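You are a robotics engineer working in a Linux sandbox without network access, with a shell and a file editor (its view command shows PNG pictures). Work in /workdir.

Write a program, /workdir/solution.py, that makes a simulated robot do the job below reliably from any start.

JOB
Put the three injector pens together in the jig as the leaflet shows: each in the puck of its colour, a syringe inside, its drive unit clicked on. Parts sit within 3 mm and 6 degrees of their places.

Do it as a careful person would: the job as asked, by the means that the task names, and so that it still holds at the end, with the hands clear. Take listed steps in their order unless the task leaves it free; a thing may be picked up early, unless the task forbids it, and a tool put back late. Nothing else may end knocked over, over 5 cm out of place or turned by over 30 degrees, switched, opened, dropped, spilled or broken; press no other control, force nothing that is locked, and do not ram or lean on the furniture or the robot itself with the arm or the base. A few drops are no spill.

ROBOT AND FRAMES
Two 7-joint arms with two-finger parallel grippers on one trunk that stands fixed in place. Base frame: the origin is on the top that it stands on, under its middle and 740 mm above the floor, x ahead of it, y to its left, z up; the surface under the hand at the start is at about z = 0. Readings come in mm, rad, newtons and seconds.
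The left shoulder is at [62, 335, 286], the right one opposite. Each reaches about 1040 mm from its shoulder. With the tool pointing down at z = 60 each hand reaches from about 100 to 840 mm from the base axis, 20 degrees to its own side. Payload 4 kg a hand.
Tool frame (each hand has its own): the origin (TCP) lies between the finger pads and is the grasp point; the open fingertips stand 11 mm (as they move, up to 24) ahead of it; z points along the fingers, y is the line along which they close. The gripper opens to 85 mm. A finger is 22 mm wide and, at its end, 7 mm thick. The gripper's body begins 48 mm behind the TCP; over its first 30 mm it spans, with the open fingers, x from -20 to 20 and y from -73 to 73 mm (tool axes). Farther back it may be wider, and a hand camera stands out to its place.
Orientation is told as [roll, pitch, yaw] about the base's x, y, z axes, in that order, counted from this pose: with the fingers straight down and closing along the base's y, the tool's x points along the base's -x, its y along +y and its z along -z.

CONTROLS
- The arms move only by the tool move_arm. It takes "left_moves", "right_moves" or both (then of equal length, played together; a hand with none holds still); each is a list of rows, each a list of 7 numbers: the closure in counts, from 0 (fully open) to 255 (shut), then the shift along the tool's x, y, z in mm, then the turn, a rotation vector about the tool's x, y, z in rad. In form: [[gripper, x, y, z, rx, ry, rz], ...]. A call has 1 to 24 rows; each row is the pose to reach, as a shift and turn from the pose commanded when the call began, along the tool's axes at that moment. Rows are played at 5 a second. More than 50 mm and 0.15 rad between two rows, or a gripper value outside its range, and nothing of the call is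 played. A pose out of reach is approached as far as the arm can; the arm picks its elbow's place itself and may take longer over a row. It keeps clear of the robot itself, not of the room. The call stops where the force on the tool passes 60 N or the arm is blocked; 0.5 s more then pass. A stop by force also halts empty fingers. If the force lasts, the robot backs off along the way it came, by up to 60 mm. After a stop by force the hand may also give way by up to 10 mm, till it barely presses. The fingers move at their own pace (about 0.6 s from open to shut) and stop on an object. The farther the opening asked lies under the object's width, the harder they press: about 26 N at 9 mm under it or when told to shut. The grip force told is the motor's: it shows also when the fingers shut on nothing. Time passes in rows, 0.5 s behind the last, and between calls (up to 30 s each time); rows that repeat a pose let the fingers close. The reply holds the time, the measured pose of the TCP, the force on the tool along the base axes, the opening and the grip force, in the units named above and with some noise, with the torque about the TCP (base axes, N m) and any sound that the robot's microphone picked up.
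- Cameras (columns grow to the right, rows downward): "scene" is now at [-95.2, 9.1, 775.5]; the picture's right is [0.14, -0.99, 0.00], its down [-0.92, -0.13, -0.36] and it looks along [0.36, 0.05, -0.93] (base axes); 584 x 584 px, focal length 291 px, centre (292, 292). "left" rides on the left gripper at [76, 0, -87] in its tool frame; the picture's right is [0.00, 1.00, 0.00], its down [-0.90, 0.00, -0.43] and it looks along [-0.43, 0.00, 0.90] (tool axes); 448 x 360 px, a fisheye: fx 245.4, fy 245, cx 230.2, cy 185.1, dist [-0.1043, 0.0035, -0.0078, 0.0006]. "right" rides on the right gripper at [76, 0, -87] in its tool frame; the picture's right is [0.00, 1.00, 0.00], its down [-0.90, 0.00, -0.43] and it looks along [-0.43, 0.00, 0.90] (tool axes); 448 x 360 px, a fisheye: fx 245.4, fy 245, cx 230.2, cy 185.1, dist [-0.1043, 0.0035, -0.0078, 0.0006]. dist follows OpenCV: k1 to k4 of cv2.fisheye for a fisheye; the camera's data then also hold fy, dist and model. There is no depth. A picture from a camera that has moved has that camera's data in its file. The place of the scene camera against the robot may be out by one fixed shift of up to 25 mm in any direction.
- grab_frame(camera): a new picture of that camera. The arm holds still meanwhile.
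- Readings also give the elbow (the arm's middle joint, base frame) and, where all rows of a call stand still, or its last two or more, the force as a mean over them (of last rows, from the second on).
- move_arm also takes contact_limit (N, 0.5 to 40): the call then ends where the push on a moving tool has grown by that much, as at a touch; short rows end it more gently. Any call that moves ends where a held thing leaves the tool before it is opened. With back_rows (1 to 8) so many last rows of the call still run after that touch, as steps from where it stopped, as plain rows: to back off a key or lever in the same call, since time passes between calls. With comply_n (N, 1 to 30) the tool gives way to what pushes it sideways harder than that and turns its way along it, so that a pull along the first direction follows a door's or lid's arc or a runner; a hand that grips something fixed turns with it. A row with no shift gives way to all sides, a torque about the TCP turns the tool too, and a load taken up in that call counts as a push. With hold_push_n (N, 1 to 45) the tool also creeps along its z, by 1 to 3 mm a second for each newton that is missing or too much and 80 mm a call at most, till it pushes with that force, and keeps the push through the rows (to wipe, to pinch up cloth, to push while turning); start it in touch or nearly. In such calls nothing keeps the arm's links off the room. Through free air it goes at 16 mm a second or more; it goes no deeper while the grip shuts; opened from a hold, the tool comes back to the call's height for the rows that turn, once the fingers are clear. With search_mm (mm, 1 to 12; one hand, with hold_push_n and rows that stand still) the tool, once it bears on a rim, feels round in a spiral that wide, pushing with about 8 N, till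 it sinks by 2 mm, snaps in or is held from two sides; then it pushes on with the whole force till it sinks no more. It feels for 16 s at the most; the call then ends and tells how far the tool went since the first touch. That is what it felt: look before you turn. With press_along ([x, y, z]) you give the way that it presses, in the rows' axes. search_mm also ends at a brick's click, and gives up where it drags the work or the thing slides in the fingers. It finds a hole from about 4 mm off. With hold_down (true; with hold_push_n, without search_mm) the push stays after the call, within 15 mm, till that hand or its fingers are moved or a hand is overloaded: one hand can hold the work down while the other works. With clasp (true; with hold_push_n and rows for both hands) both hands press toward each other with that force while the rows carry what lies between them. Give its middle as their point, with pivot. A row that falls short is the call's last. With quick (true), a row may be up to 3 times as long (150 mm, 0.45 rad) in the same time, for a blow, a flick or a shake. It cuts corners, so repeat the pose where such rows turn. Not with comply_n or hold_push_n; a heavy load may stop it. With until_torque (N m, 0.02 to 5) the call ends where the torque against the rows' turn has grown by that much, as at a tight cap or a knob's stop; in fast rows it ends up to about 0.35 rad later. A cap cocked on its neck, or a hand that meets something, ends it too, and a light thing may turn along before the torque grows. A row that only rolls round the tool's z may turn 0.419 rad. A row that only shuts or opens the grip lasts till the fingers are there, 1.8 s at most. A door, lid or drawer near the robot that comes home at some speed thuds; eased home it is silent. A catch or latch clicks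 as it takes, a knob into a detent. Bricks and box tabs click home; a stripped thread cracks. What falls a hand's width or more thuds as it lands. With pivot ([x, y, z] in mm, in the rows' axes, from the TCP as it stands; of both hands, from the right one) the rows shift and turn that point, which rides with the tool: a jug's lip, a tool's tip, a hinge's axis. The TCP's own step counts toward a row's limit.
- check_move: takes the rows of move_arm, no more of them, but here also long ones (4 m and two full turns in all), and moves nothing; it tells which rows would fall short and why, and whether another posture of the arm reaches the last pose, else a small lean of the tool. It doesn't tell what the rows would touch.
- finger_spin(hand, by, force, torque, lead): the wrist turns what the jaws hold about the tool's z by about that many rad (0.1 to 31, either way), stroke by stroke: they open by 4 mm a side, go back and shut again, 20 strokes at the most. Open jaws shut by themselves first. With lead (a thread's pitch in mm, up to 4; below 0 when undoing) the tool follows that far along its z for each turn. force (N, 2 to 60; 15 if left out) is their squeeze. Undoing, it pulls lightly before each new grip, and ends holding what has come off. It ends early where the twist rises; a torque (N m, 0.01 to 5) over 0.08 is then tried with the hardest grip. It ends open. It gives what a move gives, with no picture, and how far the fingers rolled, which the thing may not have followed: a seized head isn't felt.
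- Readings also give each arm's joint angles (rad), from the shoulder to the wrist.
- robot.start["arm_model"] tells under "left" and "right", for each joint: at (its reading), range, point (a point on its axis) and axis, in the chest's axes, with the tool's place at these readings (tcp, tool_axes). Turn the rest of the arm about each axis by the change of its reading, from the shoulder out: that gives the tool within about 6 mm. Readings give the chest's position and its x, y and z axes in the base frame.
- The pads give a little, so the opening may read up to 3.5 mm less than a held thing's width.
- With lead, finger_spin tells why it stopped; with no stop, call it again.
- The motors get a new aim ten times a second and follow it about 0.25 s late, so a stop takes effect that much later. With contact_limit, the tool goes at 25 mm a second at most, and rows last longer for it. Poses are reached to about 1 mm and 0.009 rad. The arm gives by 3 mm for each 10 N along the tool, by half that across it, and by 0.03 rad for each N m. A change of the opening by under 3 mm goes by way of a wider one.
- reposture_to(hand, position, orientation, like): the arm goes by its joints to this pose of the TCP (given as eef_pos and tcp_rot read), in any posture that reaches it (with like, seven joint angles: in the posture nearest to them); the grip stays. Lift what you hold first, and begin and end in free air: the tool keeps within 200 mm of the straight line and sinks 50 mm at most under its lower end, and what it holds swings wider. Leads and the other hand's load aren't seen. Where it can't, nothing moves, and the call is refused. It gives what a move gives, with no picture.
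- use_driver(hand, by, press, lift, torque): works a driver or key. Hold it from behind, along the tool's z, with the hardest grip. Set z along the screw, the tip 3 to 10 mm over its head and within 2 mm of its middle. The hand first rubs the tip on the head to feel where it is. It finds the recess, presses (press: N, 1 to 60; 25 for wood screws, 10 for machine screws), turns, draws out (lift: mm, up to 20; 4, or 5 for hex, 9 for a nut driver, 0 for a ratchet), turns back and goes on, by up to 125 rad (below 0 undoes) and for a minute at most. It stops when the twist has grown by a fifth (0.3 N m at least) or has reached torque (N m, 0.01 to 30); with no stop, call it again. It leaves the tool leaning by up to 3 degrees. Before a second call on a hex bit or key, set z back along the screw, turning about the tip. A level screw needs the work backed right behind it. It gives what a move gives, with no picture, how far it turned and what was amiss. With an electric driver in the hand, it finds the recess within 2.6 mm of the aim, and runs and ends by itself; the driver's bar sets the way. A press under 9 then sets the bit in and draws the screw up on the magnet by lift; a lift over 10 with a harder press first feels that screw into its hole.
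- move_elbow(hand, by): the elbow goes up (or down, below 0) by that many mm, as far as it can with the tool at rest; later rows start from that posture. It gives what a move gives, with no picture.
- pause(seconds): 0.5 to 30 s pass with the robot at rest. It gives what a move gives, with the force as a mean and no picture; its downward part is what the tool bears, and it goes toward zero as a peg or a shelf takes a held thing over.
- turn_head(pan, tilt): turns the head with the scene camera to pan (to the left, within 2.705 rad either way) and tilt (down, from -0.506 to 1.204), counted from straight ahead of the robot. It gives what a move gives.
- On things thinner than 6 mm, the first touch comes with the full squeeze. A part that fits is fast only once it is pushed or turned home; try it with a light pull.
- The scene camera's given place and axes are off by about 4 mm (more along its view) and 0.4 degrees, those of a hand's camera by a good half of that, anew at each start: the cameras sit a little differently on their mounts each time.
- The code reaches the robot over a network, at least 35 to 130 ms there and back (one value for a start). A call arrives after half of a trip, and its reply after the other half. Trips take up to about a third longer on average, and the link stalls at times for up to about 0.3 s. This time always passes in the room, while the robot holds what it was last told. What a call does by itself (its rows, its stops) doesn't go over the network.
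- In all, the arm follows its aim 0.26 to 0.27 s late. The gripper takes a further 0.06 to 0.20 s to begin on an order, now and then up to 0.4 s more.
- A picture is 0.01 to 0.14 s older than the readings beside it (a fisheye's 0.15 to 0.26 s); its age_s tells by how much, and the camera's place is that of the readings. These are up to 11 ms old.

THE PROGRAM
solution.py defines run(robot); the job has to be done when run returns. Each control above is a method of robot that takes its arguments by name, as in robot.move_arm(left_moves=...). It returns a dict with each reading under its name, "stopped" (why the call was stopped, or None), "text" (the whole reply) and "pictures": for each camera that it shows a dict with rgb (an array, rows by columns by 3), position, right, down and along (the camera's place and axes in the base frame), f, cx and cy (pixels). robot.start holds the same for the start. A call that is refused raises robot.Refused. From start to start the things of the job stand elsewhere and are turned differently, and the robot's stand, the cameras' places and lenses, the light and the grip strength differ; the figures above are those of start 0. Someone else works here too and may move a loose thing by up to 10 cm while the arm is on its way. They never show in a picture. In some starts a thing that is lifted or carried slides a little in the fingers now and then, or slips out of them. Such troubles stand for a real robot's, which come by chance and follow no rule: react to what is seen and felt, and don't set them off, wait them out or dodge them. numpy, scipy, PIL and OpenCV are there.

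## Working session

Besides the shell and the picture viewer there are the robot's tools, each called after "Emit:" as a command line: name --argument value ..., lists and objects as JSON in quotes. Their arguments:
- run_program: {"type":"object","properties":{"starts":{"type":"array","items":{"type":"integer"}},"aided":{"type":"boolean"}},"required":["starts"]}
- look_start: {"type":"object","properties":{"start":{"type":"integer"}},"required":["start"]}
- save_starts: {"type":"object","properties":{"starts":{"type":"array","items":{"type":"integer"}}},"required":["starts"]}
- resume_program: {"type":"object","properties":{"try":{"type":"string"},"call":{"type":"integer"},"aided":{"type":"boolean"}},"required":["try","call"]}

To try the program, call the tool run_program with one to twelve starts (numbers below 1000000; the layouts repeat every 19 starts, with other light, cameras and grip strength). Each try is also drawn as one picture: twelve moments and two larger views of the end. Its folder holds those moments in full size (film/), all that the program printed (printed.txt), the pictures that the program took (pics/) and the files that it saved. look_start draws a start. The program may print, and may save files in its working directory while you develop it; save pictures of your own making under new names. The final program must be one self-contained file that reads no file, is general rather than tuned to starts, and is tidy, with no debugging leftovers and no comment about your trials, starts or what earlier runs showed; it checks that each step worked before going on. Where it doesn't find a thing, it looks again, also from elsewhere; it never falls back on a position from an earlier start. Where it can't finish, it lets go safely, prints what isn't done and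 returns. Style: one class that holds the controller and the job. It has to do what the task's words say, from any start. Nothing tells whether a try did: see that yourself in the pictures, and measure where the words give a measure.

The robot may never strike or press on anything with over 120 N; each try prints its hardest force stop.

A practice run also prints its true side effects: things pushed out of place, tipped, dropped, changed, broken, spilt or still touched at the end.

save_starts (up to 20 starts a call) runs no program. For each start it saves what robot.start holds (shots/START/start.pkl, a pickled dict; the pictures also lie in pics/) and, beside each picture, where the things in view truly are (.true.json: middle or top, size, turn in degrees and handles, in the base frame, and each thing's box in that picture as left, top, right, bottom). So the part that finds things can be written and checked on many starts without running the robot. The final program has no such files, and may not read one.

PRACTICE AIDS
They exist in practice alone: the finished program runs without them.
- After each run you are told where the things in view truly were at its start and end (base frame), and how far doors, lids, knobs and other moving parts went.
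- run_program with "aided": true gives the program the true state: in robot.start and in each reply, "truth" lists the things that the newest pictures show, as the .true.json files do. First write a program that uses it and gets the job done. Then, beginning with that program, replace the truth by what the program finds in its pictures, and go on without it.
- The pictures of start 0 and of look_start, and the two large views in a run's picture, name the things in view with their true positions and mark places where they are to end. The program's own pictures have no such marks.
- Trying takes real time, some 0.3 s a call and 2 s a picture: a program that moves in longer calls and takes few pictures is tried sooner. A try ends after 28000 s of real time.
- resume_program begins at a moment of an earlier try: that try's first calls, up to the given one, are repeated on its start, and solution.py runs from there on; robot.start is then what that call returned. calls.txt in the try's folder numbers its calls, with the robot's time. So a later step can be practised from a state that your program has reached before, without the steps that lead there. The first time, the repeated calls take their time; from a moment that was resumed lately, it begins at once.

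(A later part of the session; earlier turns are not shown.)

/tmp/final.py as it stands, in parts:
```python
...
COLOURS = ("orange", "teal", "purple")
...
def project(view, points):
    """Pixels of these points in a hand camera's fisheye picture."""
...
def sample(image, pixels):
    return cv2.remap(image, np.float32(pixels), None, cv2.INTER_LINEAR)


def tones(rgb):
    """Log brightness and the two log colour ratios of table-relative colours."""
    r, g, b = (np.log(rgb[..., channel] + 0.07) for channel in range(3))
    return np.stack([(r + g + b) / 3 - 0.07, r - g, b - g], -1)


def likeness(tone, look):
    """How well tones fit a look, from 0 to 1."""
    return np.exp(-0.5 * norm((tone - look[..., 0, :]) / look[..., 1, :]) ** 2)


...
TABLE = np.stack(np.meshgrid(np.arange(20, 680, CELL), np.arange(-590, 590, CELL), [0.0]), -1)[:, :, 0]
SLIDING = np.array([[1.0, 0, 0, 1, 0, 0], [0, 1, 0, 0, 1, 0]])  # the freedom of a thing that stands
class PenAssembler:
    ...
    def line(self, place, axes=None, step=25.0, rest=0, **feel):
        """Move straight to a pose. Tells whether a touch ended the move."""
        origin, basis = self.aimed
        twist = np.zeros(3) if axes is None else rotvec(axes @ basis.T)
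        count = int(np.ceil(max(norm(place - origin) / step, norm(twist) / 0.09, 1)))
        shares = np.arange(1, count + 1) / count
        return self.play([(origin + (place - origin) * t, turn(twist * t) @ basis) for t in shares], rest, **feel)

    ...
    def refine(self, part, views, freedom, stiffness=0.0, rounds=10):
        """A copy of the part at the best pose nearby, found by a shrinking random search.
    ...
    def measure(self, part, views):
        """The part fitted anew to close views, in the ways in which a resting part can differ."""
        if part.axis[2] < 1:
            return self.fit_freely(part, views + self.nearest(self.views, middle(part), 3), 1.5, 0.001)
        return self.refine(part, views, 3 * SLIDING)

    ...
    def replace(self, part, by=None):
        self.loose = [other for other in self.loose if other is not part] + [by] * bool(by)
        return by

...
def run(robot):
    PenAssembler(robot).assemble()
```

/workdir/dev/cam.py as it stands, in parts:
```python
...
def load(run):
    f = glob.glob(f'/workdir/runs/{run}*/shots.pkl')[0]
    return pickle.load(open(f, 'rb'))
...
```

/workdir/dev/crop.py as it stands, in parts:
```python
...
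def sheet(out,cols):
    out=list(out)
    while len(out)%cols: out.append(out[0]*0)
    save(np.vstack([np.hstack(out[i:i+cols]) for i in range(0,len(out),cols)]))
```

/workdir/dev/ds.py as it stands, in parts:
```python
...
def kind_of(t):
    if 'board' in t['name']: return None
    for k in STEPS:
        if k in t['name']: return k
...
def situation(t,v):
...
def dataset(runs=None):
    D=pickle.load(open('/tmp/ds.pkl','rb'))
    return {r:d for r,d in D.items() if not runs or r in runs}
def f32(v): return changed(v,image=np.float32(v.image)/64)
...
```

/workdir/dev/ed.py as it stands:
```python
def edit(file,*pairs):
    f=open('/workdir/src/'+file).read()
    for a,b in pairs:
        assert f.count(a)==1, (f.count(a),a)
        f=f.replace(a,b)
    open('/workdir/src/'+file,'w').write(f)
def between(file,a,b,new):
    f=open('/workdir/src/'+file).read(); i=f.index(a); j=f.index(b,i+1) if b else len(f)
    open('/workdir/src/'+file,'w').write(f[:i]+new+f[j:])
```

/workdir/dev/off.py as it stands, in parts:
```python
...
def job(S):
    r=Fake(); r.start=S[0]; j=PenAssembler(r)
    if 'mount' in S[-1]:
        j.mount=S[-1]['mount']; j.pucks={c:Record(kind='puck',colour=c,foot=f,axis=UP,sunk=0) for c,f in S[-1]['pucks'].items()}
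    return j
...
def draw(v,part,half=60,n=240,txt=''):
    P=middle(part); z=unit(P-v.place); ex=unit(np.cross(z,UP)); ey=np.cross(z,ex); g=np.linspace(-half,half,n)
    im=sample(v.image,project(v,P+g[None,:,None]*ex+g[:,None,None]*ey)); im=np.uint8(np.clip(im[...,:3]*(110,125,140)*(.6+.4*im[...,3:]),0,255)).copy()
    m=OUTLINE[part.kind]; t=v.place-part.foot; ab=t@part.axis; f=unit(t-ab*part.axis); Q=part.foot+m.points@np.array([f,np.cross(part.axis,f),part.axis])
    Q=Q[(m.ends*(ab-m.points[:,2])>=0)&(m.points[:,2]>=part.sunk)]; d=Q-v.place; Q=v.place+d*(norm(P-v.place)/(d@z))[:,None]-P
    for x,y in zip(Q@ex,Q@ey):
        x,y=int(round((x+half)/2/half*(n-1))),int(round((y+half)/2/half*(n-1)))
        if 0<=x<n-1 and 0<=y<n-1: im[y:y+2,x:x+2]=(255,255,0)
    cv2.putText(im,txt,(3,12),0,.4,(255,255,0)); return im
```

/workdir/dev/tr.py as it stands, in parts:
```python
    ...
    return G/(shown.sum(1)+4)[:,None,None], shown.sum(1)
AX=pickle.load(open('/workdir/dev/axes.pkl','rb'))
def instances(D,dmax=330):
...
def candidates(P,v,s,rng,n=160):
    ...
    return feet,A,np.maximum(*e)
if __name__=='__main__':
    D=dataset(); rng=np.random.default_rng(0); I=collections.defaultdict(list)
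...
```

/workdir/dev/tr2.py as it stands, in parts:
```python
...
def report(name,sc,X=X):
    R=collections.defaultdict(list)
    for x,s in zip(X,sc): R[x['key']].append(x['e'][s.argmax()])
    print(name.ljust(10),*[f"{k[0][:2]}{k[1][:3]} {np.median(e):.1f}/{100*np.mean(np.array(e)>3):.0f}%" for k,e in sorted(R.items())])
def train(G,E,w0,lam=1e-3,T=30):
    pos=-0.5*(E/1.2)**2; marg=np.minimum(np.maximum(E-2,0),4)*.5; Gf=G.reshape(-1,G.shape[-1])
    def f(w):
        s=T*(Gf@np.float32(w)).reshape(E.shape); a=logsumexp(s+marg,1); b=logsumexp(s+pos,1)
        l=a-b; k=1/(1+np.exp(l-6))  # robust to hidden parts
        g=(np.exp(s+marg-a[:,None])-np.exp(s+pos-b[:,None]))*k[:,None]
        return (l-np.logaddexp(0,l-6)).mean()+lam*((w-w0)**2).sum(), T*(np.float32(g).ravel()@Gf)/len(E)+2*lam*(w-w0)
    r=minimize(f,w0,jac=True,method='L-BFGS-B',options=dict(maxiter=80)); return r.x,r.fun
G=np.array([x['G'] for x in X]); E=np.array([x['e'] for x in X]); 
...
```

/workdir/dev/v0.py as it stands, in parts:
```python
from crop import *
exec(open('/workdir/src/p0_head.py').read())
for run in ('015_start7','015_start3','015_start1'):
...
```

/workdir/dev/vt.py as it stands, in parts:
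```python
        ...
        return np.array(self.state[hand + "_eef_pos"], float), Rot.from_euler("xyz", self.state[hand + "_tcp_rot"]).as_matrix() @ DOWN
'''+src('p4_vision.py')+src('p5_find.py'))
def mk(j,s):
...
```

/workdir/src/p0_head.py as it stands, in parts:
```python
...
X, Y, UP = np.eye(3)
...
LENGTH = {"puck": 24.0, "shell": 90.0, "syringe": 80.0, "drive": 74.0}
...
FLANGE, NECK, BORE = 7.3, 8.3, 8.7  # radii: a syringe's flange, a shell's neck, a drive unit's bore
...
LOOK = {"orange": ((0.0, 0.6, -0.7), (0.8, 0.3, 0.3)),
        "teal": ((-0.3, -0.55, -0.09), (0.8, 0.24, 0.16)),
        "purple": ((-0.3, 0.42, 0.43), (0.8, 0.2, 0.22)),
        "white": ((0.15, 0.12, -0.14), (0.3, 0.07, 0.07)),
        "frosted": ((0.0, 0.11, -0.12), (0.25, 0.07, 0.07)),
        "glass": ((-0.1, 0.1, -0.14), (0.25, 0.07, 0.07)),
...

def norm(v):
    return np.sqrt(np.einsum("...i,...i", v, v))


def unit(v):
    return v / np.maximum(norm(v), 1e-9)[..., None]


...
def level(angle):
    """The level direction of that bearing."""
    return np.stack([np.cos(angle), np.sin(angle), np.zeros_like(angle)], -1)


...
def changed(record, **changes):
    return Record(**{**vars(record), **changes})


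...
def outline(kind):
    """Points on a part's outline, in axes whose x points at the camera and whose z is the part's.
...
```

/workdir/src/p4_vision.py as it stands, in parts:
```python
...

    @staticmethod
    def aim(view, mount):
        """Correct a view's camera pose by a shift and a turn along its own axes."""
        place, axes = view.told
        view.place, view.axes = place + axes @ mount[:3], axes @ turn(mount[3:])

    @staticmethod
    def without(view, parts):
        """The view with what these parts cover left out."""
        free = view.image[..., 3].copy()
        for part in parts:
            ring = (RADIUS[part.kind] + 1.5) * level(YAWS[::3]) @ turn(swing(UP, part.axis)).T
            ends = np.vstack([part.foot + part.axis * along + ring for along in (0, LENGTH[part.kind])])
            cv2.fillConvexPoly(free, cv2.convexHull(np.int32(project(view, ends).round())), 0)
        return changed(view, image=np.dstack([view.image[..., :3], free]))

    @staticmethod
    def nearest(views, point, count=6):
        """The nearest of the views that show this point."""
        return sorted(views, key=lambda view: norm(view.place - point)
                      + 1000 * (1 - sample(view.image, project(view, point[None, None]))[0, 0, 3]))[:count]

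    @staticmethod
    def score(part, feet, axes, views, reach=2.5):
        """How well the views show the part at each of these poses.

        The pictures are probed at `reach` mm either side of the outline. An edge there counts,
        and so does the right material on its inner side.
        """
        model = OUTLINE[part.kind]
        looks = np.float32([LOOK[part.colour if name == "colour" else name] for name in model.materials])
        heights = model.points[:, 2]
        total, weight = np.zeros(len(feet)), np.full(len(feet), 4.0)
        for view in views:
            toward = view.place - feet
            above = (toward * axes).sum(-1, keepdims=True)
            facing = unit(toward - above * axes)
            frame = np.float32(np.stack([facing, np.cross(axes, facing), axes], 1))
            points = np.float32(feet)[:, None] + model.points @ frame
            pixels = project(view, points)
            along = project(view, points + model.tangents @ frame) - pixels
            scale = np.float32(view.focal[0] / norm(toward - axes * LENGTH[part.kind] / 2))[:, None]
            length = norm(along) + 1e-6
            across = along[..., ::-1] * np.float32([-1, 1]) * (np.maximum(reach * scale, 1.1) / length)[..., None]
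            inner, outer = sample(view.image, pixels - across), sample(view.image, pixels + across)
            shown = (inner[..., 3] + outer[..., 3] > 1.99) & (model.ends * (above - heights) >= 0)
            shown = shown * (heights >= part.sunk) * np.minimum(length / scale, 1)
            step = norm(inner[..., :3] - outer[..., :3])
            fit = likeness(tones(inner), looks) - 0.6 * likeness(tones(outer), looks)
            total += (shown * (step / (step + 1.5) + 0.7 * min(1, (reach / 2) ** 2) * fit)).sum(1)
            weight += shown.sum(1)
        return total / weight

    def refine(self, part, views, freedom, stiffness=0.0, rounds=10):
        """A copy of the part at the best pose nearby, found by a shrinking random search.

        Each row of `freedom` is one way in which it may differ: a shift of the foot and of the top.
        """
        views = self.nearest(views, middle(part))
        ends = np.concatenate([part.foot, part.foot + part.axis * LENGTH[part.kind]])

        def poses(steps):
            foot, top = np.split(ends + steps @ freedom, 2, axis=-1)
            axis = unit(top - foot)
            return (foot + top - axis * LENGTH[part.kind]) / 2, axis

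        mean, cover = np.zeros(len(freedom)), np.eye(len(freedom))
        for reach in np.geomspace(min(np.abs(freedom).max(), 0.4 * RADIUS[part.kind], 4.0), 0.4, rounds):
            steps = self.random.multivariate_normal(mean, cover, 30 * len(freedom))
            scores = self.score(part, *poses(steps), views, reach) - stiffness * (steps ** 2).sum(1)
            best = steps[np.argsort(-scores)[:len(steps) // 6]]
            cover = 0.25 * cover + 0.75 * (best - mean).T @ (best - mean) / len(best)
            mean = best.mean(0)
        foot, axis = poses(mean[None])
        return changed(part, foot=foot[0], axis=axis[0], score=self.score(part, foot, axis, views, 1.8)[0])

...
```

```bash
cd /workdir/dev && cp -r ../src src_v2 && python - <<'E'
from ed import *
between('p0_head.py','LENGTH = {','FLANGE, NECK','''LENGTH = {"shell": 90.0, "syringe": 80.0, "drive": 74.0, "puck": 24.0, "cup": 14.0, "tube": 36.0, "peg": 12.0}
RADIUS = {"shell": 10.5, "syringe": 5.5, "drive": 10.5, "puck": 22.5, "cup": 15.0, "tube": 9.4, "peg": 8.0}
BAND = {"drive": (54.0, 74.0), "shell": (0.0, 37.0)}  # the coloured stretch
''')
between('p0_head.py','SUNK = {','SEAT = {','''HIDDEN = {None: 0.0, "puck": 24.0, "cup": 16.0, "tube": 38.0}  # how much of a part its holder hides
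''')
between('p0_head.py','# The boards: half','HOLDER_PITCH','''# The boards: half length and width, and the rows of holders on them.
BOARDS = (((105, 70), {"cup": -35, "tube": 35}), ((105, 40), {"peg": 0}))
''')
between('p0_head.py','LOOK = {','def norm','''LOOK = {"orange": ((-0.2, 0.68, -0.8), (0.7, 0.22, 0.35)),
        "teal": ((-0.4, -0.65, -0.09), (0.7, 0.26, 0.12)),
        "purple": ((-0.4, 0.44, 0.48), (0.7, 0.16, 0.19)),
        "white": ((0.1, 0.13, -0.135), (0.35, 0.04, 0.04)),
        "cream": ((0.05, 0.15, -0.17), (0.4, 0.04, 0.04)),
        "frosted": ((0.0, 0.11, -0.125), (0.28, 0.04, 0.04)),
        "flange": ((0.17, 0.07, -0.125), (0.13, 0.03, 0.03)),
        "glass": ((-0.12, 0.07, -0.13), (0.22, 0.05, 0.05)),
        "rubber": ((-0.4, 0.11, -0.125), (0.22, 0.04, 0.045))}
#TABLE


''')
between('p0_head.py','def outline(kind)','def project','''def outline(lines):
    """Points on a part's outline, in axes whose x points at the camera and whose z is the part's.

    Each has a tangent (with the material on its left), the end that must face the camera for
    the point to show (0 if it always shows), and the material and shading of its line.
    """
    rows = []
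    for shape, height, radius, material, *shading in lines:
        if shape == "sides":
            for z in np.linspace(height[0] + 2, height[1] - 2, int(np.ptp(height) / 5) + 1):
                rows += [((0, side * radius, z), (0, 0, side), 0, material, shading) for side in (1, -1)]
        else:
            half, end, count = (1 if "near" in shape else -1), (1 if "top" in shape else -1), 2 * np.ceil(radius / 2.2)
            for x, y, _ in half * level(np.pi * ((np.arange(count) + 0.5) / count - 0.5)):
                tangent = half * end * np.array([y, -x, 0])
                rows.append(((radius * x, radius * y, height), tangent, end * (half < 0), material, shading))
    points, tangents, ends, materials, shading = zip(*rows)
    return Record(points=np.float32(points), tangents=np.float32(tangents), ends=np.array(ends),
                  materials=materials, shading=np.float32(shading))


OUTLINE = {kind: outline(lines) for kind, lines in LINES.items()}


''')
E
cat > lines.py <<'E'
L0={"shell":[("sides",(0,37),10.5,"colour"),("sides",(37,78),10.5,"frosted"),("sides",(78,90),8.2,"frosted"),
  ("near foot",0,10.5,"colour"),("far foot",0,10.5,"colour"),("near top",37,10.5,"colour"),("near top",78,9.5,"frosted"),("near top",90,7.2,"frosted"),("far top",90,7.2,"frosted")],
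"syringe":[("sides",(0,24),4.0,"rubber"),("sides",(24,62),5.4,"glass"),("sides",(62,73),4.7,"rubber"),
  ("near foot",0,4.0,"rubber"),("far foot",0,4.0,"rubber"),("near top",24,4.0,"rubber"),("near foot",62,4.6,"rubber"),("near top",73,4.6,"rubber"),("near foot",79,7.3,"flange"),("far top",80,7.3,"flange")],
"drive":[("sides",(0,54),10.5,"white"),("sides",(54,74),10.5,"colour"),("near foot",0,10.5,"white"),("far foot",0,10.5,"white"),("near foot",54,10.5,"colour"),("near top",73,10.2,"colour"),("far top",73,10.2,"colour")],
"puck":[("sides",(0,24),22.5,"colour"),("near foot",0,22.5,"colour"),("near top",24,22.5,"colour"),("far top",24,22.5,"colour"),("near top",24,11.7,"colour")],
"cup":[("sides",(0,14),15,"cream"),("near foot",0,15,"cream"),("near top",14,13.4,"cream"),("far top",14,13.4,"cream")],
"tube":[("sides",(0,36),9.4,"cream"),("near foot",0,9.4,"cream"),("near top",36,7.8,"cream"),("far top",36,7.8,"cream")]}
def write(W=None):
    s='''# Outlines. A line is a stretch of both sides, or the near or far half of a rim that faces the top or
# the foot. It has a height, a radius and a material, and its shading: how much a step in brightness
# toward the material speaks for it, and how much a bright ridge does.
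LINES = {
'''; i=0
    for k,ls in L0.items():
        t=[]
        for l in ls:
            w=(0,0) if W is None else W[i]; i+=1
            t.append(repr(l+tuple(float(round(x*20)/20)+0.0 for x in w)).replace("'",'"'))
        s+=f'    "{k}": ['+(',\n'+' '*(len(k)+9)).join(', '.join(t[j:j+2]) for j in range(0,len(t),2))+'],\n'
    s=s[:-2]+'}\n'
    f=open('/workdir/src/p0_head.py').read()
    a=f.index('#TABLE' if '#TABLE' in f else '# Outlines. A line'); b=f.index('\n\ndef norm')
    open('/workdir/src/p0_head.py','w').write(f[:a]+s+f[b:])
if __name__=='__main__': write()
E
python lines.py; python - <<'E'
from ed import *
between('p4_vision.py','    @staticmethod\n    def score','    def refine','''    @staticmethod
    def score(part, feet, axes, views, reach=0.8):
        """How well the views show the part at each of these poses.

        The pictures are probed either side of the outline, at `reach` mm and a little farther.
        A sharp edge counts, as do the line's shading and the right material on its inner side.
        """
        model = OUTLINE[part.kind]
        looks = np.float32([LOOK[part.colour if name == "colour" else name] for name in model.materials])
        heights = model.points[:, 2]
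        total, weight = np.zeros(len(feet)), np.full(len(feet), 4.0)
        for view in views:
            toward = view.place - feet
            above = (toward * axes).sum(-1, keepdims=True)
            facing = unit(toward - above * axes)
            basis = np.float32(np.stack([facing, np.cross(axes, facing), axes], 1))
            points = np.float32(feet)[:, None] + model.points @ basis
            pixels = project(view, points)
            along = project(view, points + model.tangents @ basis) - pixels
            scale = np.float32(view.focal[0] / norm(toward - axes * LENGTH[part.kind] / 2))[:, None]
            across = unit(along[..., ::-1] * np.float32([-1, 1]))
            near, far = np.maximum(reach * scale, 1), np.maximum(max(reach, 2.2) * scale, 2)
            probes = np.array([sample(view.image, pixels + across * way[..., None]) for way in (-far, -near, near, far)])
            deep, inner, outer, beyond = tones(probes)
            shown = (probes[..., 3].min(0) > 0.99) & (model.ends * (above - heights) >= 0) & (heights >= HIDDEN[part.holder])
            shown = shown * np.minimum(norm(along) / scale, 1)
            step, wide = norm((probes[1] - probes[2])[..., :3]), norm((probes[0] - probes[3])[..., :3])
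            cues = step / (step + 0.4) - 0.6 * wide / (wide + 0.8)
            cues += model.shading[:, 0] * np.tanh(5 * (inner - outer)[..., 0])
            cues += model.shading[:, 1] * np.tanh(4 * (inner + outer - deep - beyond)[..., 0])
            cues += (0.1 + 0.2 * reach) * (likeness(deep, looks) - 0.5 * likeness(beyond, looks))
            total += (shown * cues).sum(1)
            weight += shown.sum(1)
        return total / weight

''')
edit('p4_vision.py',('0.4 * RADIUS[part.kind], 4.0), 0.4, rounds)','0.4 * RADIUS[part.kind], 4.0), 0.7, rounds)'),
('''            scores = self.score(part, *poses(steps), views, reach) - stiffness * (steps ** 2).sum(1)
''','''            scores = sum(self.score(body, *poses(steps), views, reach) for body in bodies) - stiffness * (steps ** 2).sum(1)
'''),
('''        ends = np.concatenate([part.foot, part.foot + part.axis * LENGTH[part.kind]])

        def poses''','''        ends = np.concatenate([part.foot, part.foot + part.axis * LENGTH[part.kind]])
        bodies = [part, changed(part, kind=part.holder, holder=None)] if part.holder else [part]

        def poses'''),
('score=self.score(part, foot, axis, views, 1.8)[0]','score=self.score(part, foot, axis, views)[0]'),
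('''shift of the foot and of the top.
''','''shift of the foot and of the top.
        A holder is fitted along with the part, but does not count toward its score.
'''))
E
cat > tr4.py <<'E'
"""train the shading weights of LINES with the real score function (linear in them)"""
from ds import *
import collections, lines, sys
from scipy.optimize import minimize
from scipy.special import logsumexp
src=open('tr.py').read(); exec(src[src.index('AX=pickle'):src.index("if __name__")])
IDX={}; n=0
for k,ls in lines.L0.items():
    IDX[k]=np.concatenate([[n+i]*len(outline([l+(0,0)]).points) for i,l in enumerate(ls)]); n+=len(ls)
import inspect as I_
code=open('/workdir/src/p4_vision.py').read(); code=code[code.index('    def score'):code.index('    def refine')]
code=code.replace('cues += model.shading[:, 0] *','A=').replace('cues += model.shading[:, 1] *','B=').replace('return total / weight','return total/weight,shown*A/weight[:,None],shown*B/weight[:,None]')
import textwrap; exec(textwrap.dedent(code))
def feats(P,feet,A,v):
    G=np.zeros((len(feet),n,2),np.float32); base=0
    for b in ([P,changed(P,kind=P.holder,holder=None)] if P.holder else [P]):
        s,a,r=score(b,feet,A,[v]); base=base+s
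        for i in np.unique(IDX[b.kind]): G[:,i,0]=a[:,IDX[b.kind]==i].sum(1); G[:,i,1]=r[:,IDX[b.kind]==i].sum(1)
    return base,G.reshape(len(feet),-1)
D=dataset(); rng=np.random.default_rng(0); I=collections.defaultdict(list)
for v,P,h,s in instances(D): I[P.kind,s].append((v,P,h,s))
for r,(pk,V) in D.items():
    for v in V:
        for p in pk.values():
            if norm(p.foot-v.place)<330 and sample(v.image,project(v,p.foot[None,None]+24*UP))[0,0,3]>60 and not any(norm((np.array(t['centre'])-p.foot)[:2])<30 for t in v.truth): I['puck','table'].append((v,p,None,'table'))
B,G,E,K,RN=[],[],[],[],[]
for key,x in I.items():
    order=rng.permutation(len(x))[:200]
    if len(order)<80: order=np.tile(order,2)
    for i in order:
        v,P,h,s=x[i]; v=f32(v); feet,A,e=candidates(P,v,s,rng,240); b,g=feats(changed(P,holder=h),feet,A,v); B.append(b); G.append(g); E.append(e); K.append(key); RN.append(v.run[-1])
B,G,E,RN=map(np.array,(B,G,E,RN))
def report(name,sc,m=slice(None)):
    R=collections.defaultdict(list)
    for k,e,s in zip(K,E,sc): R[k].append(e[s.argmax()])
    print(name.ljust(8),*[f"{k[0][:2]}{k[1][:3]} {np.median(e):.1f}/{100*np.mean(np.array(e)>3):.0f}%" for k,e in sorted(R.items())])
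def train(B,G,E,lam,T=55):
    pos=-0.5*(E/1.2)**2; marg=np.minimum(np.maximum(E-2,0),4)*.5; Gf=G.reshape(-1,G.shape[-1])
    def f(w):
        s=T*(B+(Gf@np.float32(w)).reshape(E.shape)); a=logsumexp(s+marg,1); b=logsumexp(s+pos,1); l=a-b; k=1/(1+np.exp(l-6))
        g=(np.exp(s+marg-a[:,None])-np.exp(s+pos-b[:,None]))*k[:,None]
        return (l-np.logaddexp(0,l-6)).mean()+lam*(w**2).sum(), T*(np.float32(g).ravel()@Gf)/len(E)+2*lam*w
    return minimize(f,np.zeros(G.shape[-1]),jac=True,method='L-BFGS-B',options=dict(maxiter=60)).x
report('none',B)
for lam in (3e-2,1e-2,3e-3):
    sc=B.copy()
    for r in np.unique(RN): m=RN==r; sc[m]+=G[m]@train(B[~m],G[~m],E[~m],lam)
    report('cv %g'%lam,sc)
w=train(B,G,E,float(sys.argv[1])); report('all',B+G@w); lines.write(w.reshape(-1,2))
E
time python tr4.py 0.01; sed -n '/^LINES/,/^def norm/p' ../src/p0_head.py
```

```text
LINES = {
    "shell": [("sides", (0, 37), 10.5, "colour", 0.0, 0.0), ("sides", (37, 78), 10.5, "frosted", 0.0, 0.0),
              ("sides", (78, 90), 8.2, "frosted", 0.0, 0.0), ("near foot", 0, 10.5, "colour", 0.0, 0.0),
              ("far foot", 0, 10.5, "colour", 0.0, 0.0), ("near top", 37, 10.5, "colour", 0.0, 0.0),
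              ("near top", 78, 9.5, "frosted", 0.0, 0.0), ("near top", 90, 7.2, "frosted", 0.0, 0.0),
              ("far top", 90, 7.2, "frosted", 0.0, 0.0)],
    "syringe": [("sides", (0, 24), 4.0, "rubber", 0.0, 0.0), ("sides", (24, 62), 5.4, "glass", 0.0, 0.0),
                ("sides", (62, 73), 4.7, "rubber", 0.0, 0.0), ("near foot", 0, 4.0, "rubber", 0.0, 0.0),
                ("far foot", 0, 4.0, "rubber", 0.0, 0.0), ("near top", 24, 4.0, "rubber", 0.0, 0.0),
                ("near foot", 62, 4.6, "rubber", 0.0, 0.0), ("near top", 73, 4.6, "rubber", 0.0, 0.0),
                ("near foot", 79, 7.3, "flange", 0.0, 0.0), ("far top", 80, 7.3, "flange", 0.0, 0.0)],
    "drive": [("sides", (0, 54), 10.5, "white", 0.0, 0.0), ("sides", (54, 74), 10.5, "colour", 0.0, 0.0),
              ("near foot", 0, 10.5, "white", 0.0, 0.0), ("far foot", 0, 10.5, "white", 0.0, 0.0),
              ("near foot", 54, 10.5, "colour", 0.0, 0.0), ("near top", 73, 10.2, "colour", 0.0, 0.0),
              ("far top", 73, 10.2, "colour", 0.0, 0.0)],
    "puck": [("sides", (0, 24), 22.5, "colour", 0.0, 0.0), ("near foot", 0, 22.5, "colour", 0.0, 0.0),
             ("near top", 24, 22.5, "colour", 0.0, 0.0), ("far top", 24, 22.5, "colour", 0.0, 0.0),
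             ("near top", 24, 11.7, "colour", 0.0, 0.0)],
    "cup": [("sides", (0, 14), 15, "cream", 0.0, 0.0), ("near foot", 0, 15, "cream", 0.0, 0.0),
            ("near top", 14, 13.4, "cream", 0.0, 0.0), ("far top", 14, 13.4, "cream", 0.0, 0.0)],
    "tube": [("sides", (0, 36), 9.4, "cream", 0.0, 0.0), ("near foot", 0, 9.4, "cream", 0.0, 0.0),
             ("near top", 36, 7.8, "cream", 0.0, 0.0), ("far top", 36, 7.8, "cream", 0.0, 0.0)]}


def norm(v):Traceback (most recent call last):
  File "<stdin>", line 24, in <module>
  File "/workdir/dev/ed.py", line 8, in between
    f=open('/workdir/src/'+file).read(); i=f.index(a); j=f.index(b,i+1) if b else len(f)
                                                         ~~~~~~~^^^^^^^
ValueError: substring not found
Traceback (most recent call last):
  File "/workdir/dev/tr4.py", line 2, in <module>
    from ds import *
  File "/workdir/dev/ds.py", line 2, in <module>
    from off import *
  File "/workdir/dev/off.py", line 4, in <module>
    exec(''.join(open(f).read() for f in sorted(glob.glob('/workdir/src/p[0-6]_*.py'))))
    ~~~~^^^^^^^^^^^^^^^^^^^^^^^^^^^^^^^^^^^^^^^^^^^^^^^^^^^^^^^^^^^^^^^^^^^^^^^^^^^^^^^^
  File "<string>", line 212, in <module>
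  File "<string>", line 197, in outline
NameError: name 'SIDES' is not defined. Did you mean: 'SIDE'?

real	0m0.890s
user	0m0.763s
sys	0m0.168s
```

```bash
cd /workdir/dev && python - <<'E'
from ed import *
between('p0_head.py','def outline(kind)',None,'''def outline(lines):
    """Points on a part's outline, in axes whose x points at the camera and whose z is the part's.

    Each has a tangent (with the material on its left), the end that must face the camera for
    the point to show (0 if it always shows), and the material and shading of its line.
    """
    rows = []
    for shape, height, radius, material, *shading in lines:
        if shape == "sides":
            for z in np.linspace(height[0] + 2, height[1] - 2, int(np.ptp(height) / 5) + 1):
                rows += [((0, side * radius, z), (0, 0, side), 0, material, shading) for side in (1, -1)]
        else:
            half, end, count = (1 if "near" in shape else -1), (1 if "top" in shape else -1), 2 * np.ceil(radius / 2.2)
            for x, y, _ in half * level(np.pi * ((np.arange(count) + 0.5) / count - 0.5)):
                tangent = half * end * np.array([y, -x, 0])
                rows.append(((radius * x, radius * y, height), tangent, end * (half < 0), material, shading))
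    points, tangents, ends, materials, shading = zip(*rows)
    return Record(points=np.float32(points), tangents=np.float32(tangents), ends=np.array(ends),
                  materials=materials, shading=np.float32(shading))


OUTLINE = {kind: outline(lines) for kind, lines in LINES.items()}
''')
E
head -5 ../src/p1_camera.py; tail -3 src_v2/p0_head.py | cat -A | cut -c1-80;  time python tr4.py 0.01; sed -n '/^LINES/,/^def norm/p' ../src/p0_head.py
```

```text
def project(view, points):
    """Pixels of these points in a hand camera's fisheye picture."""
    q = (np.float32(points) - np.float32(view.place)) @ np.float32(view.axes)
$
$
OUTLINE = {kind: outline(kind) for kind in LENGTH}$
none     drhel 1.2/6% drhol 0.6/0% drlyi 1.1/6% drsea 0.7/0% drtab 0.9/0% putab 0.5/0% shhel 1.5/14% shhol 1.3/4% shsea 0.8/0% syhel 1.3/12% syhol 1.1/0% sylyi 2.8/45%
cv 0.03  drhel 1.0/4% drhol 0.6/0% drlyi 1.0/6% drsea 0.7/0% drtab 0.9/0% putab 0.5/0% shhel 1.2/4% shhol 0.9/1% shsea 0.8/0% syhel 1.3/6% syhol 0.9/0% sylyi 2.0/18%
cv 0.01  drhel 1.0/3% drhol 0.6/0% drlyi 1.0/6% drsea 0.8/0% drtab 0.9/0% putab 0.5/0% shhel 1.2/4% shhol 0.8/0% shsea 0.7/0% syhel 1.3/8% syhol 0.9/0% sylyi 2.1/21%
cv 0.003 drhel 1.0/3% drhol 0.6/0% drlyi 1.0/5% drsea 0.8/0% drtab 0.9/0% putab 0.5/0% shhel 1.0/3% shhol 0.8/0% shsea 0.7/0% syhel 1.3/8% syhol 0.9/0% sylyi 2.2/31%
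all      drhel 1.0/3% drhol 0.6/0% drlyi 1.0/3% drsea 0.7/0% drtab 0.9/0% putab 0.4/0% shhel 1.1/3% shhol 0.8/0% shsea 0.7/0% syhel 1.2/5% syhol 0.9/0% sylyi 1.6/11%
LINES = {
    "shell": [("sides", (0, 37), 10.5, "colour", -0.2, 0.15), ("sides", (37, 78), 10.5, "frosted", 0.0, 0.05),
              ("sides", (78, 90), 8.2, "frosted", 0.0, -0.05), ("near foot", 0, 10.5, "colour", 0.1, -0.1),
              ("far foot", 0, 10.5, "colour", 0.0, 0.0), ("near top", 37, 10.5, "colour", -0.35, -0.15),
              ("near top", 78, 9.5, "frosted", -0.2, 0.5), ("near top", 90, 7.2, "frosted", -0.1, 0.3),
              ("far top", 90, 7.2, "frosted", 0.05, 0.2)],
    "syringe": [("sides", (0, 24), 4.0, "rubber", -0.05, -0.15), ("sides", (24, 62), 5.4, "glass", -0.1, -0.3),
                ("sides", (62, 73), 4.7, "rubber", -0.1, -0.1), ("near foot", 0, 4.0, "rubber", 0.05, -0.1),
                ("far foot", 0, 4.0, "rubber", -0.05, -0.15), ("near top", 24, 4.0, "rubber", -0.25, 0.1),
                ("near foot", 62, 4.6, "rubber", -0.15, 0.25), ("near top", 73, 4.6, "rubber", 0.1, 0.05),
                ("near foot", 79, 7.3, "flange", 0.45, -0.05), ("far top", 80, 7.3, "flange", 0.3, 0.1)],
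    "drive": [("sides", (0, 54), 10.5, "white", 0.05, 0.2), ("sides", (54, 74), 10.5, "colour", -0.15, 0.15),
              ("near foot", 0, 10.5, "white", 0.0, -0.15), ("far foot", 0, 10.5, "white", 0.05, -0.1),
              ("near foot", 54, 10.5, "colour", -0.25, -0.1), ("near top", 73, 10.2, "colour", 0.15, -0.05),
              ("far top", 73, 10.2, "colour", -0.1, 0.1)],
    "puck": [("sides", (0, 24), 22.5, "colour", 0.0, -0.05), ("near foot", 0, 22.5, "colour", -0.1, 0.05),
             ("near top", 24, 22.5, "colour", -0.15, 0.0), ("far top", 24, 22.5, "colour", -0.05, 0.0),
             ("near top", 24, 11.7, "colour", 0.0, 0.0)],
    "cup": [("sides", (0, 14), 15, "cream", 0.0, 0.0), ("near foot", 0, 15, "cream", 0.05, -0.15),
            ("near top", 14, 13.4, "cream", 0.05, -0.25), ("far top", 14, 13.4, "cream", 0.1, 0.1)],
    "tube": [("sides", (0, 36), 9.4, "cream", 0.0, 0.05), ("near foot", 0, 9.4, "cream", 0.1, -0.15),
             ("near top", 36, 7.8, "cream", 0.05, 0.1), ("far top", 36, 7.8, "cream", -0.05, 0.0)]}


def norm(v):
real	1m13.132s
user	1m43.483s
sys	0m11.491s
```

```bash
cd /workdir/dev && cat > u5.py <<'E'
from ds import *
import collections, lines
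src=open('tr.py').read(); exec(src[src.index('AX=pickle'):src.index("if __name__")])
D=dataset(); j=job(load('017')); rng=np.random.default_rng(0); I=collections.defaultdict(list)
for v,P,h,s in instances(D,235):
    if s in('held','lying') or s=='table' or h: I[h if h in('cup','tube') else P.kind].append((v,changed(P,holder=h)))
    if h in ('cup','tube'): I[P.kind].append((v,changed(P,holder=h)))
for kind in ('cup','tube','shell','syringe','drive'):
    X=[I[kind][i] for i in rng.permutation(len(I[kind]))[:70]]; X=[(f32(v),P) for v,P in X]
    X=[(v,j.refine(P,[v],0.8*SLIDING,0.01,4)) for v,P in X]
    keep=OUTLINE[kind]
    for l in lines.L0[kind]:
        R={}
        for dh in ((0,) if l[0]=='sides' else np.arange(-3,3.1,1)):
            for dr in np.arange(-2,2.1,.5 if l[0]=='sides' else 1):
                ls=[(l[0],l[1] if l[0]=='sides' else l[1]+dh,l[2]+dr,l[3],0,0)]
                OUTLINE[kind]=outline(ls)
                R[dh,dr]=np.mean([j.score(changed(P,kind=kind,holder=None if kind!=P.kind else P.holder),P.foot[None],P.axis[None],[v])[0] for v,P in X])
        b=sorted(R,key=R.get)[::-1][:4]; print(kind,l,'%.2f'%R[0,0],*[f"({k[0]:.0f},{k[1]:.1f}):{R[k]:.2f}" for k in b])
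    OUTLINE[kind]=keep
E
time python u5.py
```

```text
cup ('sides', (0, 14), 15, 'cream') 0.16 (0,0.5):0.17 (0,1.0):0.17 (0,0.0):0.16 (0,1.5):0.14
cup ('near foot', 0, 15, 'cream') 0.30 (1,0.0):0.31 (2,0.0):0.31 (0,0.0):0.30 (3,0.0):0.30
cup ('near top', 14, 13.4, 'cream') 0.18 (3,-2.0):0.32 (2,-2.0):0.29 (1,-2.0):0.27 (0,-2.0):0.26
cup ('far top', 14, 13.4, 'cream') 0.07 (3,2.0):0.19 (2,2.0):0.18 (1,2.0):0.17 (0,2.0):0.15
tube ('sides', (0, 36), 9.4, 'cream') 0.22 (0,0.5):0.24 (0,1.0):0.24 (0,0.0):0.22 (0,1.5):0.21
tube ('near foot', 0, 9.4, 'cream') 0.23 (0,0.0):0.23 (1,0.0):0.23 (3,1.0):0.23 (2,0.0):0.22
tube ('near top', 36, 7.8, 'cream') 0.14 (0,-2.0):0.26 (1,-2.0):0.26 (2,-1.0):0.25 (3,-1.0):0.25
tube ('far top', 36, 7.8, 'cream') 0.16 (0,2.0):0.25 (1,2.0):0.25 (-1,2.0):0.23 (-2,2.0):0.22
shell ('sides', (0, 37), 10.5, 'colour') 0.09 (0,0.0):0.09 (0,0.5):0.08 (0,-0.5):0.08 (0,1.0):0.07
shell ('sides', (37, 78), 10.5, 'frosted') 0.20 (0,0.0):0.20 (0,0.5):0.19 (0,-0.5):0.18 (0,1.0):0.14
shell ('sides', (78, 90), 8.2, 'frosted') 0.11 (0,1.5):0.12 (0,0.0):0.11 (0,2.0):0.11 (0,0.5):0.11
shell ('near foot', 0, 10.5, 'colour') 0.03 (2,0.0):0.03 (1,0.0):0.03 (3,0.0):0.03 (3,1.0):0.03
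shell ('far foot', 0, 10.5, 'colour') 0.00 (3,2.0):0.00 (3,1.0):0.00 (3,0.0):0.00 (3,-1.0):0.00
shell ('near top', 37, 10.5, 'colour') 0.22 (1,0.0):0.24 (2,0.0):0.24 (3,1.0):0.22 (0,0.0):0.22
shell ('near top', 78, 9.5, 'frosted') 0.21 (-1,-2.0):0.25 (1,-1.0):0.25 (-2,-2.0):0.25 (0,-2.0):0.23
shell ('near top', 90, 7.2, 'frosted') 0.19 (0,0.0):0.19 (0,-2.0):0.19 (-1,-2.0):0.19 (1,-1.0):0.18
shell ('far top', 90, 7.2, 'frosted') 0.16 (2,0.0):0.20 (0,1.0):0.19 (-3,2.0):0.18 (1,0.0):0.18
syringe ('sides', (0, 24), 4.0, 'rubber') 0.02 (0,0.0):0.02 (0,-0.5):0.02 (0,0.5):0.02 (0,-1.0):0.02
syringe ('sides', (24, 62), 5.4, 'glass') 0.17 (0,0.0):0.17 (0,0.5):0.16 (0,-0.5):0.15 (0,1.0):0.12
syringe ('sides', (62, 73), 4.7, 'rubber') 0.08 (0,1.0):0.09 (0,0.5):0.09 (0,0.0):0.08 (0,-0.5):0.08
syringe ('near foot', 0, 4.0, 'rubber') 0.01 (3,1.0):0.02 (0,-1.0):0.01 (2,1.0):0.01 (1,-1.0):0.01
syringe ('far foot', 0, 4.0, 'rubber') 0.00 (3,-1.0):0.00 (1,-1.0):0.00 (3,1.0):0.00 (2,1.0):0.00
syringe ('near top', 24, 4.0, 'rubber') 0.01 (1,1.0):0.02 (0,1.0):0.02 (2,1.0):0.02 (2,2.0):0.02
syringe ('near foot', 62, 4.6, 'rubber') 0.12 (1,0.0):0.13 (2,0.0):0.13 (0,0.0):0.12 (3,1.0):0.12
syringe ('near top', 73, 4.6, 'rubber') 0.12 (3,1.0):0.14 (2,0.0):0.13 (3,0.0):0.13 (1,0.0):0.13
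syringe ('near foot', 79, 7.3, 'flange') 0.25 (1,0.0):0.26 (0,0.0):0.25 (2,0.0):0.24 (-1,-1.0):0.23
syringe ('far top', 80, 7.3, 'flange') 0.26 (0,0.0):0.26 (1,0.0):0.24 (-1,0.0):0.23 (-2,1.0):0.22
drive ('sides', (0, 54), 10.5, 'white') 0.23 (0,0.0):0.23 (0,0.5):0.23 (0,-0.5):0.21 (0,1.0):0.19
drive ('sides', (54, 74), 10.5, 'colour') 0.20 (0,0.0):0.20 (0,-0.5):0.20 (0,0.5):0.18 (0,-1.0):0.18
drive ('near foot', 0, 10.5, 'white') 0.21 (0,0.0):0.21 (1,0.0):0.21 (0,-1.0):0.20 (2,0.0):0.20
drive ('far foot', 0, 10.5, 'white') 0.02 (1,1.0):0.02 (1,0.0):0.02 (2,1.0):0.02 (0,-1.0):0.02
drive ('near foot', 54, 10.5, 'colour') 0.29 (-1,0.0):0.30 (0,0.0):0.29 (-2,-1.0):0.28 (-2,0.0):0.27
drive ('near top', 73, 10.2, 'colour') 0.12 (2,-2.0):0.15 (1,-2.0):0.15 (0,-2.0):0.14 (2,-1.0):0.14
drive ('far top', 73, 10.2, 'colour') 0.21 (-1,0.0):0.21 (1,-1.0):0.21 (0,0.0):0.21 (0,-1.0):0.20
real	0m34.934s
user	0m29.768s
sys	0m5.206s
```

```bash
cd /workdir/dev && python - <<'E'
s=open('lines.py').read()
a=s.index('"cup":['); b=s.index('def write')
s=s[:a]+'''"cup":[("sides",(0,16),15.2,"cream"),("near foot",0,15.2,"cream"),("near top",16,11.5,"cream"),("far top",16,15.2,"cream")],
"tube":[("sides",(0,36),9.7,"cream"),("near foot",0,9.7,"cream"),("near top",36,5.9,"cream"),("far top",36,9.7,"cream")]}
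'''+s[b:]
s=s.replace('(0,37),10.5','(0,38),10.5').replace('(37,78)','(38,78)').replace('"near top",37','"near top",38').replace('(62,73),4.7','(62,73),5.0')
open('lines.py','w').write(s)
from ed import *
edit('p0_head.py',('"cup": 14.0','"cup": 16.0'),('"cup": 15.0, "tube": 9.4','"cup": 15.2, "tube": 9.7'),('(0.0, 37.0)','(0.0, 38.0)'))
E
python lines.py; time python tr4.py 0.012; sed -n '/^LINES/,/^def norm/p' ../src/p0_head.py | tail -6; grep -n "sunk\|SUNK" ../src/*
```

```text
none     drhel 1.2/6% drhol 0.6/0% drlyi 1.1/6% drsea 0.7/0% drtab 0.9/0% putab 0.5/0% shhel 1.5/16% shhol 1.4/3% shsea 0.8/0% syhel 1.3/12% syhol 0.9/0% sylyi 2.6/42%
cv 0.03  drhel 1.0/4% drhol 0.6/0% drlyi 1.0/6% drsea 0.7/0% drtab 0.9/0% putab 0.5/0% shhel 1.1/1% shhol 0.8/1% shsea 0.8/0% syhel 1.3/7% syhol 0.8/0% sylyi 1.8/18%
cv 0.01  drhel 1.0/3% drhol 0.6/0% drlyi 1.0/6% drsea 0.8/0% drtab 0.9/0% putab 0.5/0% shhel 1.0/1% shhol 0.8/1% shsea 0.8/0% syhel 1.3/8% syhol 0.8/0% sylyi 2.1/21%
cv 0.003 drhel 1.0/3% drhol 0.6/0% drlyi 1.0/5% drsea 0.8/0% drtab 0.9/0% putab 0.5/0% shhel 1.0/1% shhol 0.8/1% shsea 0.7/0% syhel 1.3/7% syhol 0.8/0% sylyi 2.2/29%
all      drhel 1.0/3% drhol 0.6/0% drlyi 1.0/3% drsea 0.7/0% drtab 0.9/0% putab 0.4/0% shhel 1.0/1% shhol 0.8/0% shsea 0.7/0% syhel 1.2/5% syhol 0.8/0% sylyi 1.6/13%
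            ("near top", 16, 11.5, "cream", -0.2, 0.1), ("far top", 16, 15.2, "cream", 0.05, 0.05)],
    "tube": [("sides", (0, 36), 9.7, "cream", 0.0, -0.05), ("near foot", 0, 9.7, "cream", 0.0, -0.2),
             ("near top", 36, 5.9, "cream", -0.05, 0.05), ("far top", 36, 9.7, "cream", 0.0, 0.0)]}


def norm(v):
../src/p3_plan.py:59:        return changed(part, foot=contact - along * axis, axis=axis, sunk=0, contact=contact, pitch=pitch, **more)
../src/p4_vision.py:130:        sunk = SUNK[part.kind] if height else 0
../src/p4_vision.py:131:        return self.refine(changed(part, foot=np.array([*middle(part)[:2], height]), axis=UP, sunk=sunk),
../src/p5_find.py:78:            puck = Record(kind="puck", colour=colour, foot=place + UP * PLATE, axis=UP, sunk=0)
../src/p5_find.py:140:        guesses = [self.best_guess(Record(kind=kind, colour=colour, sunk=0), place + UP * heights[layer],
../src/p5_find.py:160:            guesses.append(self.best_guess(Record(kind="syringe", colour=None, sunk=0), place + UP * height,
../src/p6_job.py:80:        return Record(kind=part.kind, colour=part.colour, foot=part.foot, axis=part.axis, sunk=0)
../src/p6_job.py:204:        stayed, followed = (self.refine(changed(shell, foot=shell.foot + UP * lift, sunk=shell.sunk - lift), [view], SLIDING, 0.01).score
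../src/p6_job.py:250:        part = changed(self.let_go(), foot=centre + UP * SEAT[kind], axis=UP, sunk=LENGTH["puck"] * (kind == "shell"))
real	1m8.655s
user	1m38.968s
sys	0m9.927s
```

```bash
cd /workdir/dev && sed -i 's/sunk=0/holder=None/g' ../src/p3_plan.py ../src/p5_find.py ../src/p6_job.py off.py ds.py && sed -i 's/m.points\[:,2\]>=part.sunk/m.points[:,2]>=HIDDEN[part.holder]/' off.py && cat > u6.py <<'E'
"""single-view tests of measure() and presence scores"""
from ds import *
import collections
src=open('tr.py').read(); exec(src[src.index('AX=pickle'):src.index("if __name__")])
D=dataset(); j=job(load('017')); rng=np.random.default_rng(0); I=collections.defaultdict(list)
for v,P,h,s in instances(D,260):
    if s not in('held','lying'): I[P.kind,s].append((v,changed(P,holder=h)))
np.set_printoptions(precision=2)
for key,X in sorted(I.items()):
    R=[];t=time.time()
    for i in rng.permutation(len(X))[:80]:
        v,P=X[i]; v=f32(v); g=changed(P,foot=P.foot+level(rng.uniform(0,7))*rng.uniform(2,6))
        r=j.refine(g,[v],3*SLIDING); R.append((norm(r.foot-P.foot),r.score))
        if R[-1][0]>3: print('   bad',v.run,v.i,P.foot,r.foot-P.foot,r.score)
    R=np.array(R); print(key,len(R),'err',np.percentile(R[:,0],[50,90,100]),'score',np.percentile(R[:,1],[0,5,25,50,100]),'%.2fs'%((time.time()-t)/len(R)))
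# empty holders
for k,h in(('syringe','tube'),('shell','cup')):
    R=[]
    for r,(pk,V) in D.items():
        homes={tuple(t['centre']) for v in V[:14] for t in v.truth if kind_of(t)==k and situation(t,v)=='holder'}
        for v in V[14:]:
            for c in homes:
                c=np.array(c)
                if norm(c-v.place)<300 and not any(kind_of(t) and norm((np.array(t['centre'])-c)[:2])<25 for t in v.truth) and (sample(v.image,project(v,(c+np.outer([-30,0,40],UP))[None]))[...,3]>60).all():
                    R.append((v,Record(kind=k,colour=rng.choice(COLOURS) if k=='shell' else None,foot=c-UP*LENGTH[k]/2,axis=UP,holder=h)))
    S=[j.refine(R[i][1],[f32(R[i][0])],3*SLIDING).score for i in rng.permutation(len(R))[:80]]
    print('empty',h,len(S),np.percentile(S,[0,50,90,100]))
E
time python u6.py
```

```text
('drive', 'holder') 25 err [0.62 1.12 2.41] score [0.31 0.32 0.4  0.41 0.53] 0.06s
('drive', 'seated') 32 err [0.8  1.51 1.74] score [0.37 0.38 0.41 0.42 0.46] 0.06s
('drive', 'table') 80 err [0.96 1.7  2.25] score [0.28 0.32 0.36 0.38 0.48] 0.05s
('shell', 'holder') 80 err [0.76 1.49 2.17] score [0.35 0.38 0.42 0.46 0.57] 0.09s
('shell', 'seated') 80 err [0.95 1.67 2.78] score [0.31 0.34 0.39 0.43 0.55] 0.10s
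('syringe', 'holder') 80 err [1.01 1.75 2.39] score [0.23 0.3  0.4  0.44 0.52] 0.08s
empty tube 44 [0.01 0.06 0.41 0.57]
empty cup 80 [0.04 0.09 0.13 0.42]
real	0m43.301s
user	0m39.081s
sys	0m4.134s
```

```bash
cd /workdir/dev && cat > u7.py <<'E'
from ds import *
import collections
D=dataset(); j=job(load('017')); rng=np.random.default_rng(0); out=[]
np.set_printoptions(precision=2)
for k,h in(('syringe','tube'),('shell','cup')):
    R=[]
    for r,(pk,V) in D.items():
        homes={tuple(t['centre']) for v in V[:14] for t in v.truth if kind_of(t)==k and situation(t,v)=='holder'}
        for v in V[14:]:
            for c in homes:
                c=np.array(c)
                if norm(c-v.place)<330 and not any(kind_of(t) and norm((np.array(t['centre'])-c)[:2])<25 for t in v.truth) and (sample(v.image,project(v,(c+np.outer([-30,0,40],UP))[None]))[...,3]>60).all():
                    R.append((v,Record(kind=k,colour=rng.choice(COLOURS) if k=='shell' else None,foot=c-UP*LENGTH[k]/2,axis=UP,holder=h)))
    S=sorted(((j.refine(R[i][1],[f32(R[i][0])],3*SLIDING),R[i][0]) for i in rng.permutation(len(R))[:100]),key=lambda x:-x[0].score)
    print(np.array([s[0].score for s in S[:30]]))
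    out+=[draw(f32(v),p,55,200,f'{v.run[2:]} {v.i} {p.score:.2f}') for p,v in S[:14 if k=='syringe' else 7]]
sheet(out,7)
E
time python u7.py
```

```text
[0.57 0.57 0.56 0.52 0.52 0.15 0.15 0.13 0.12 0.11 0.1  0.1  0.1  0.09 0.09 0.09 0.09 0.09 0.08 0.07 0.07 0.07 0.06 0.06 0.06 0.06 0.04 0.04 0.04 0.04]
[0.28 0.19 0.18 0.15 0.14 0.14 0.13 0.13 0.13 0.13 0.13 0.13 0.12 0.12 0.12 0.12 0.12 0.12 0.12 0.12 0.11 0.11 0.11 0.11 0.11 0.11 0.11 0.11 0.11 0.11]
real	0m11.655s
user	0m10.324s
sys	0m1.479s
```

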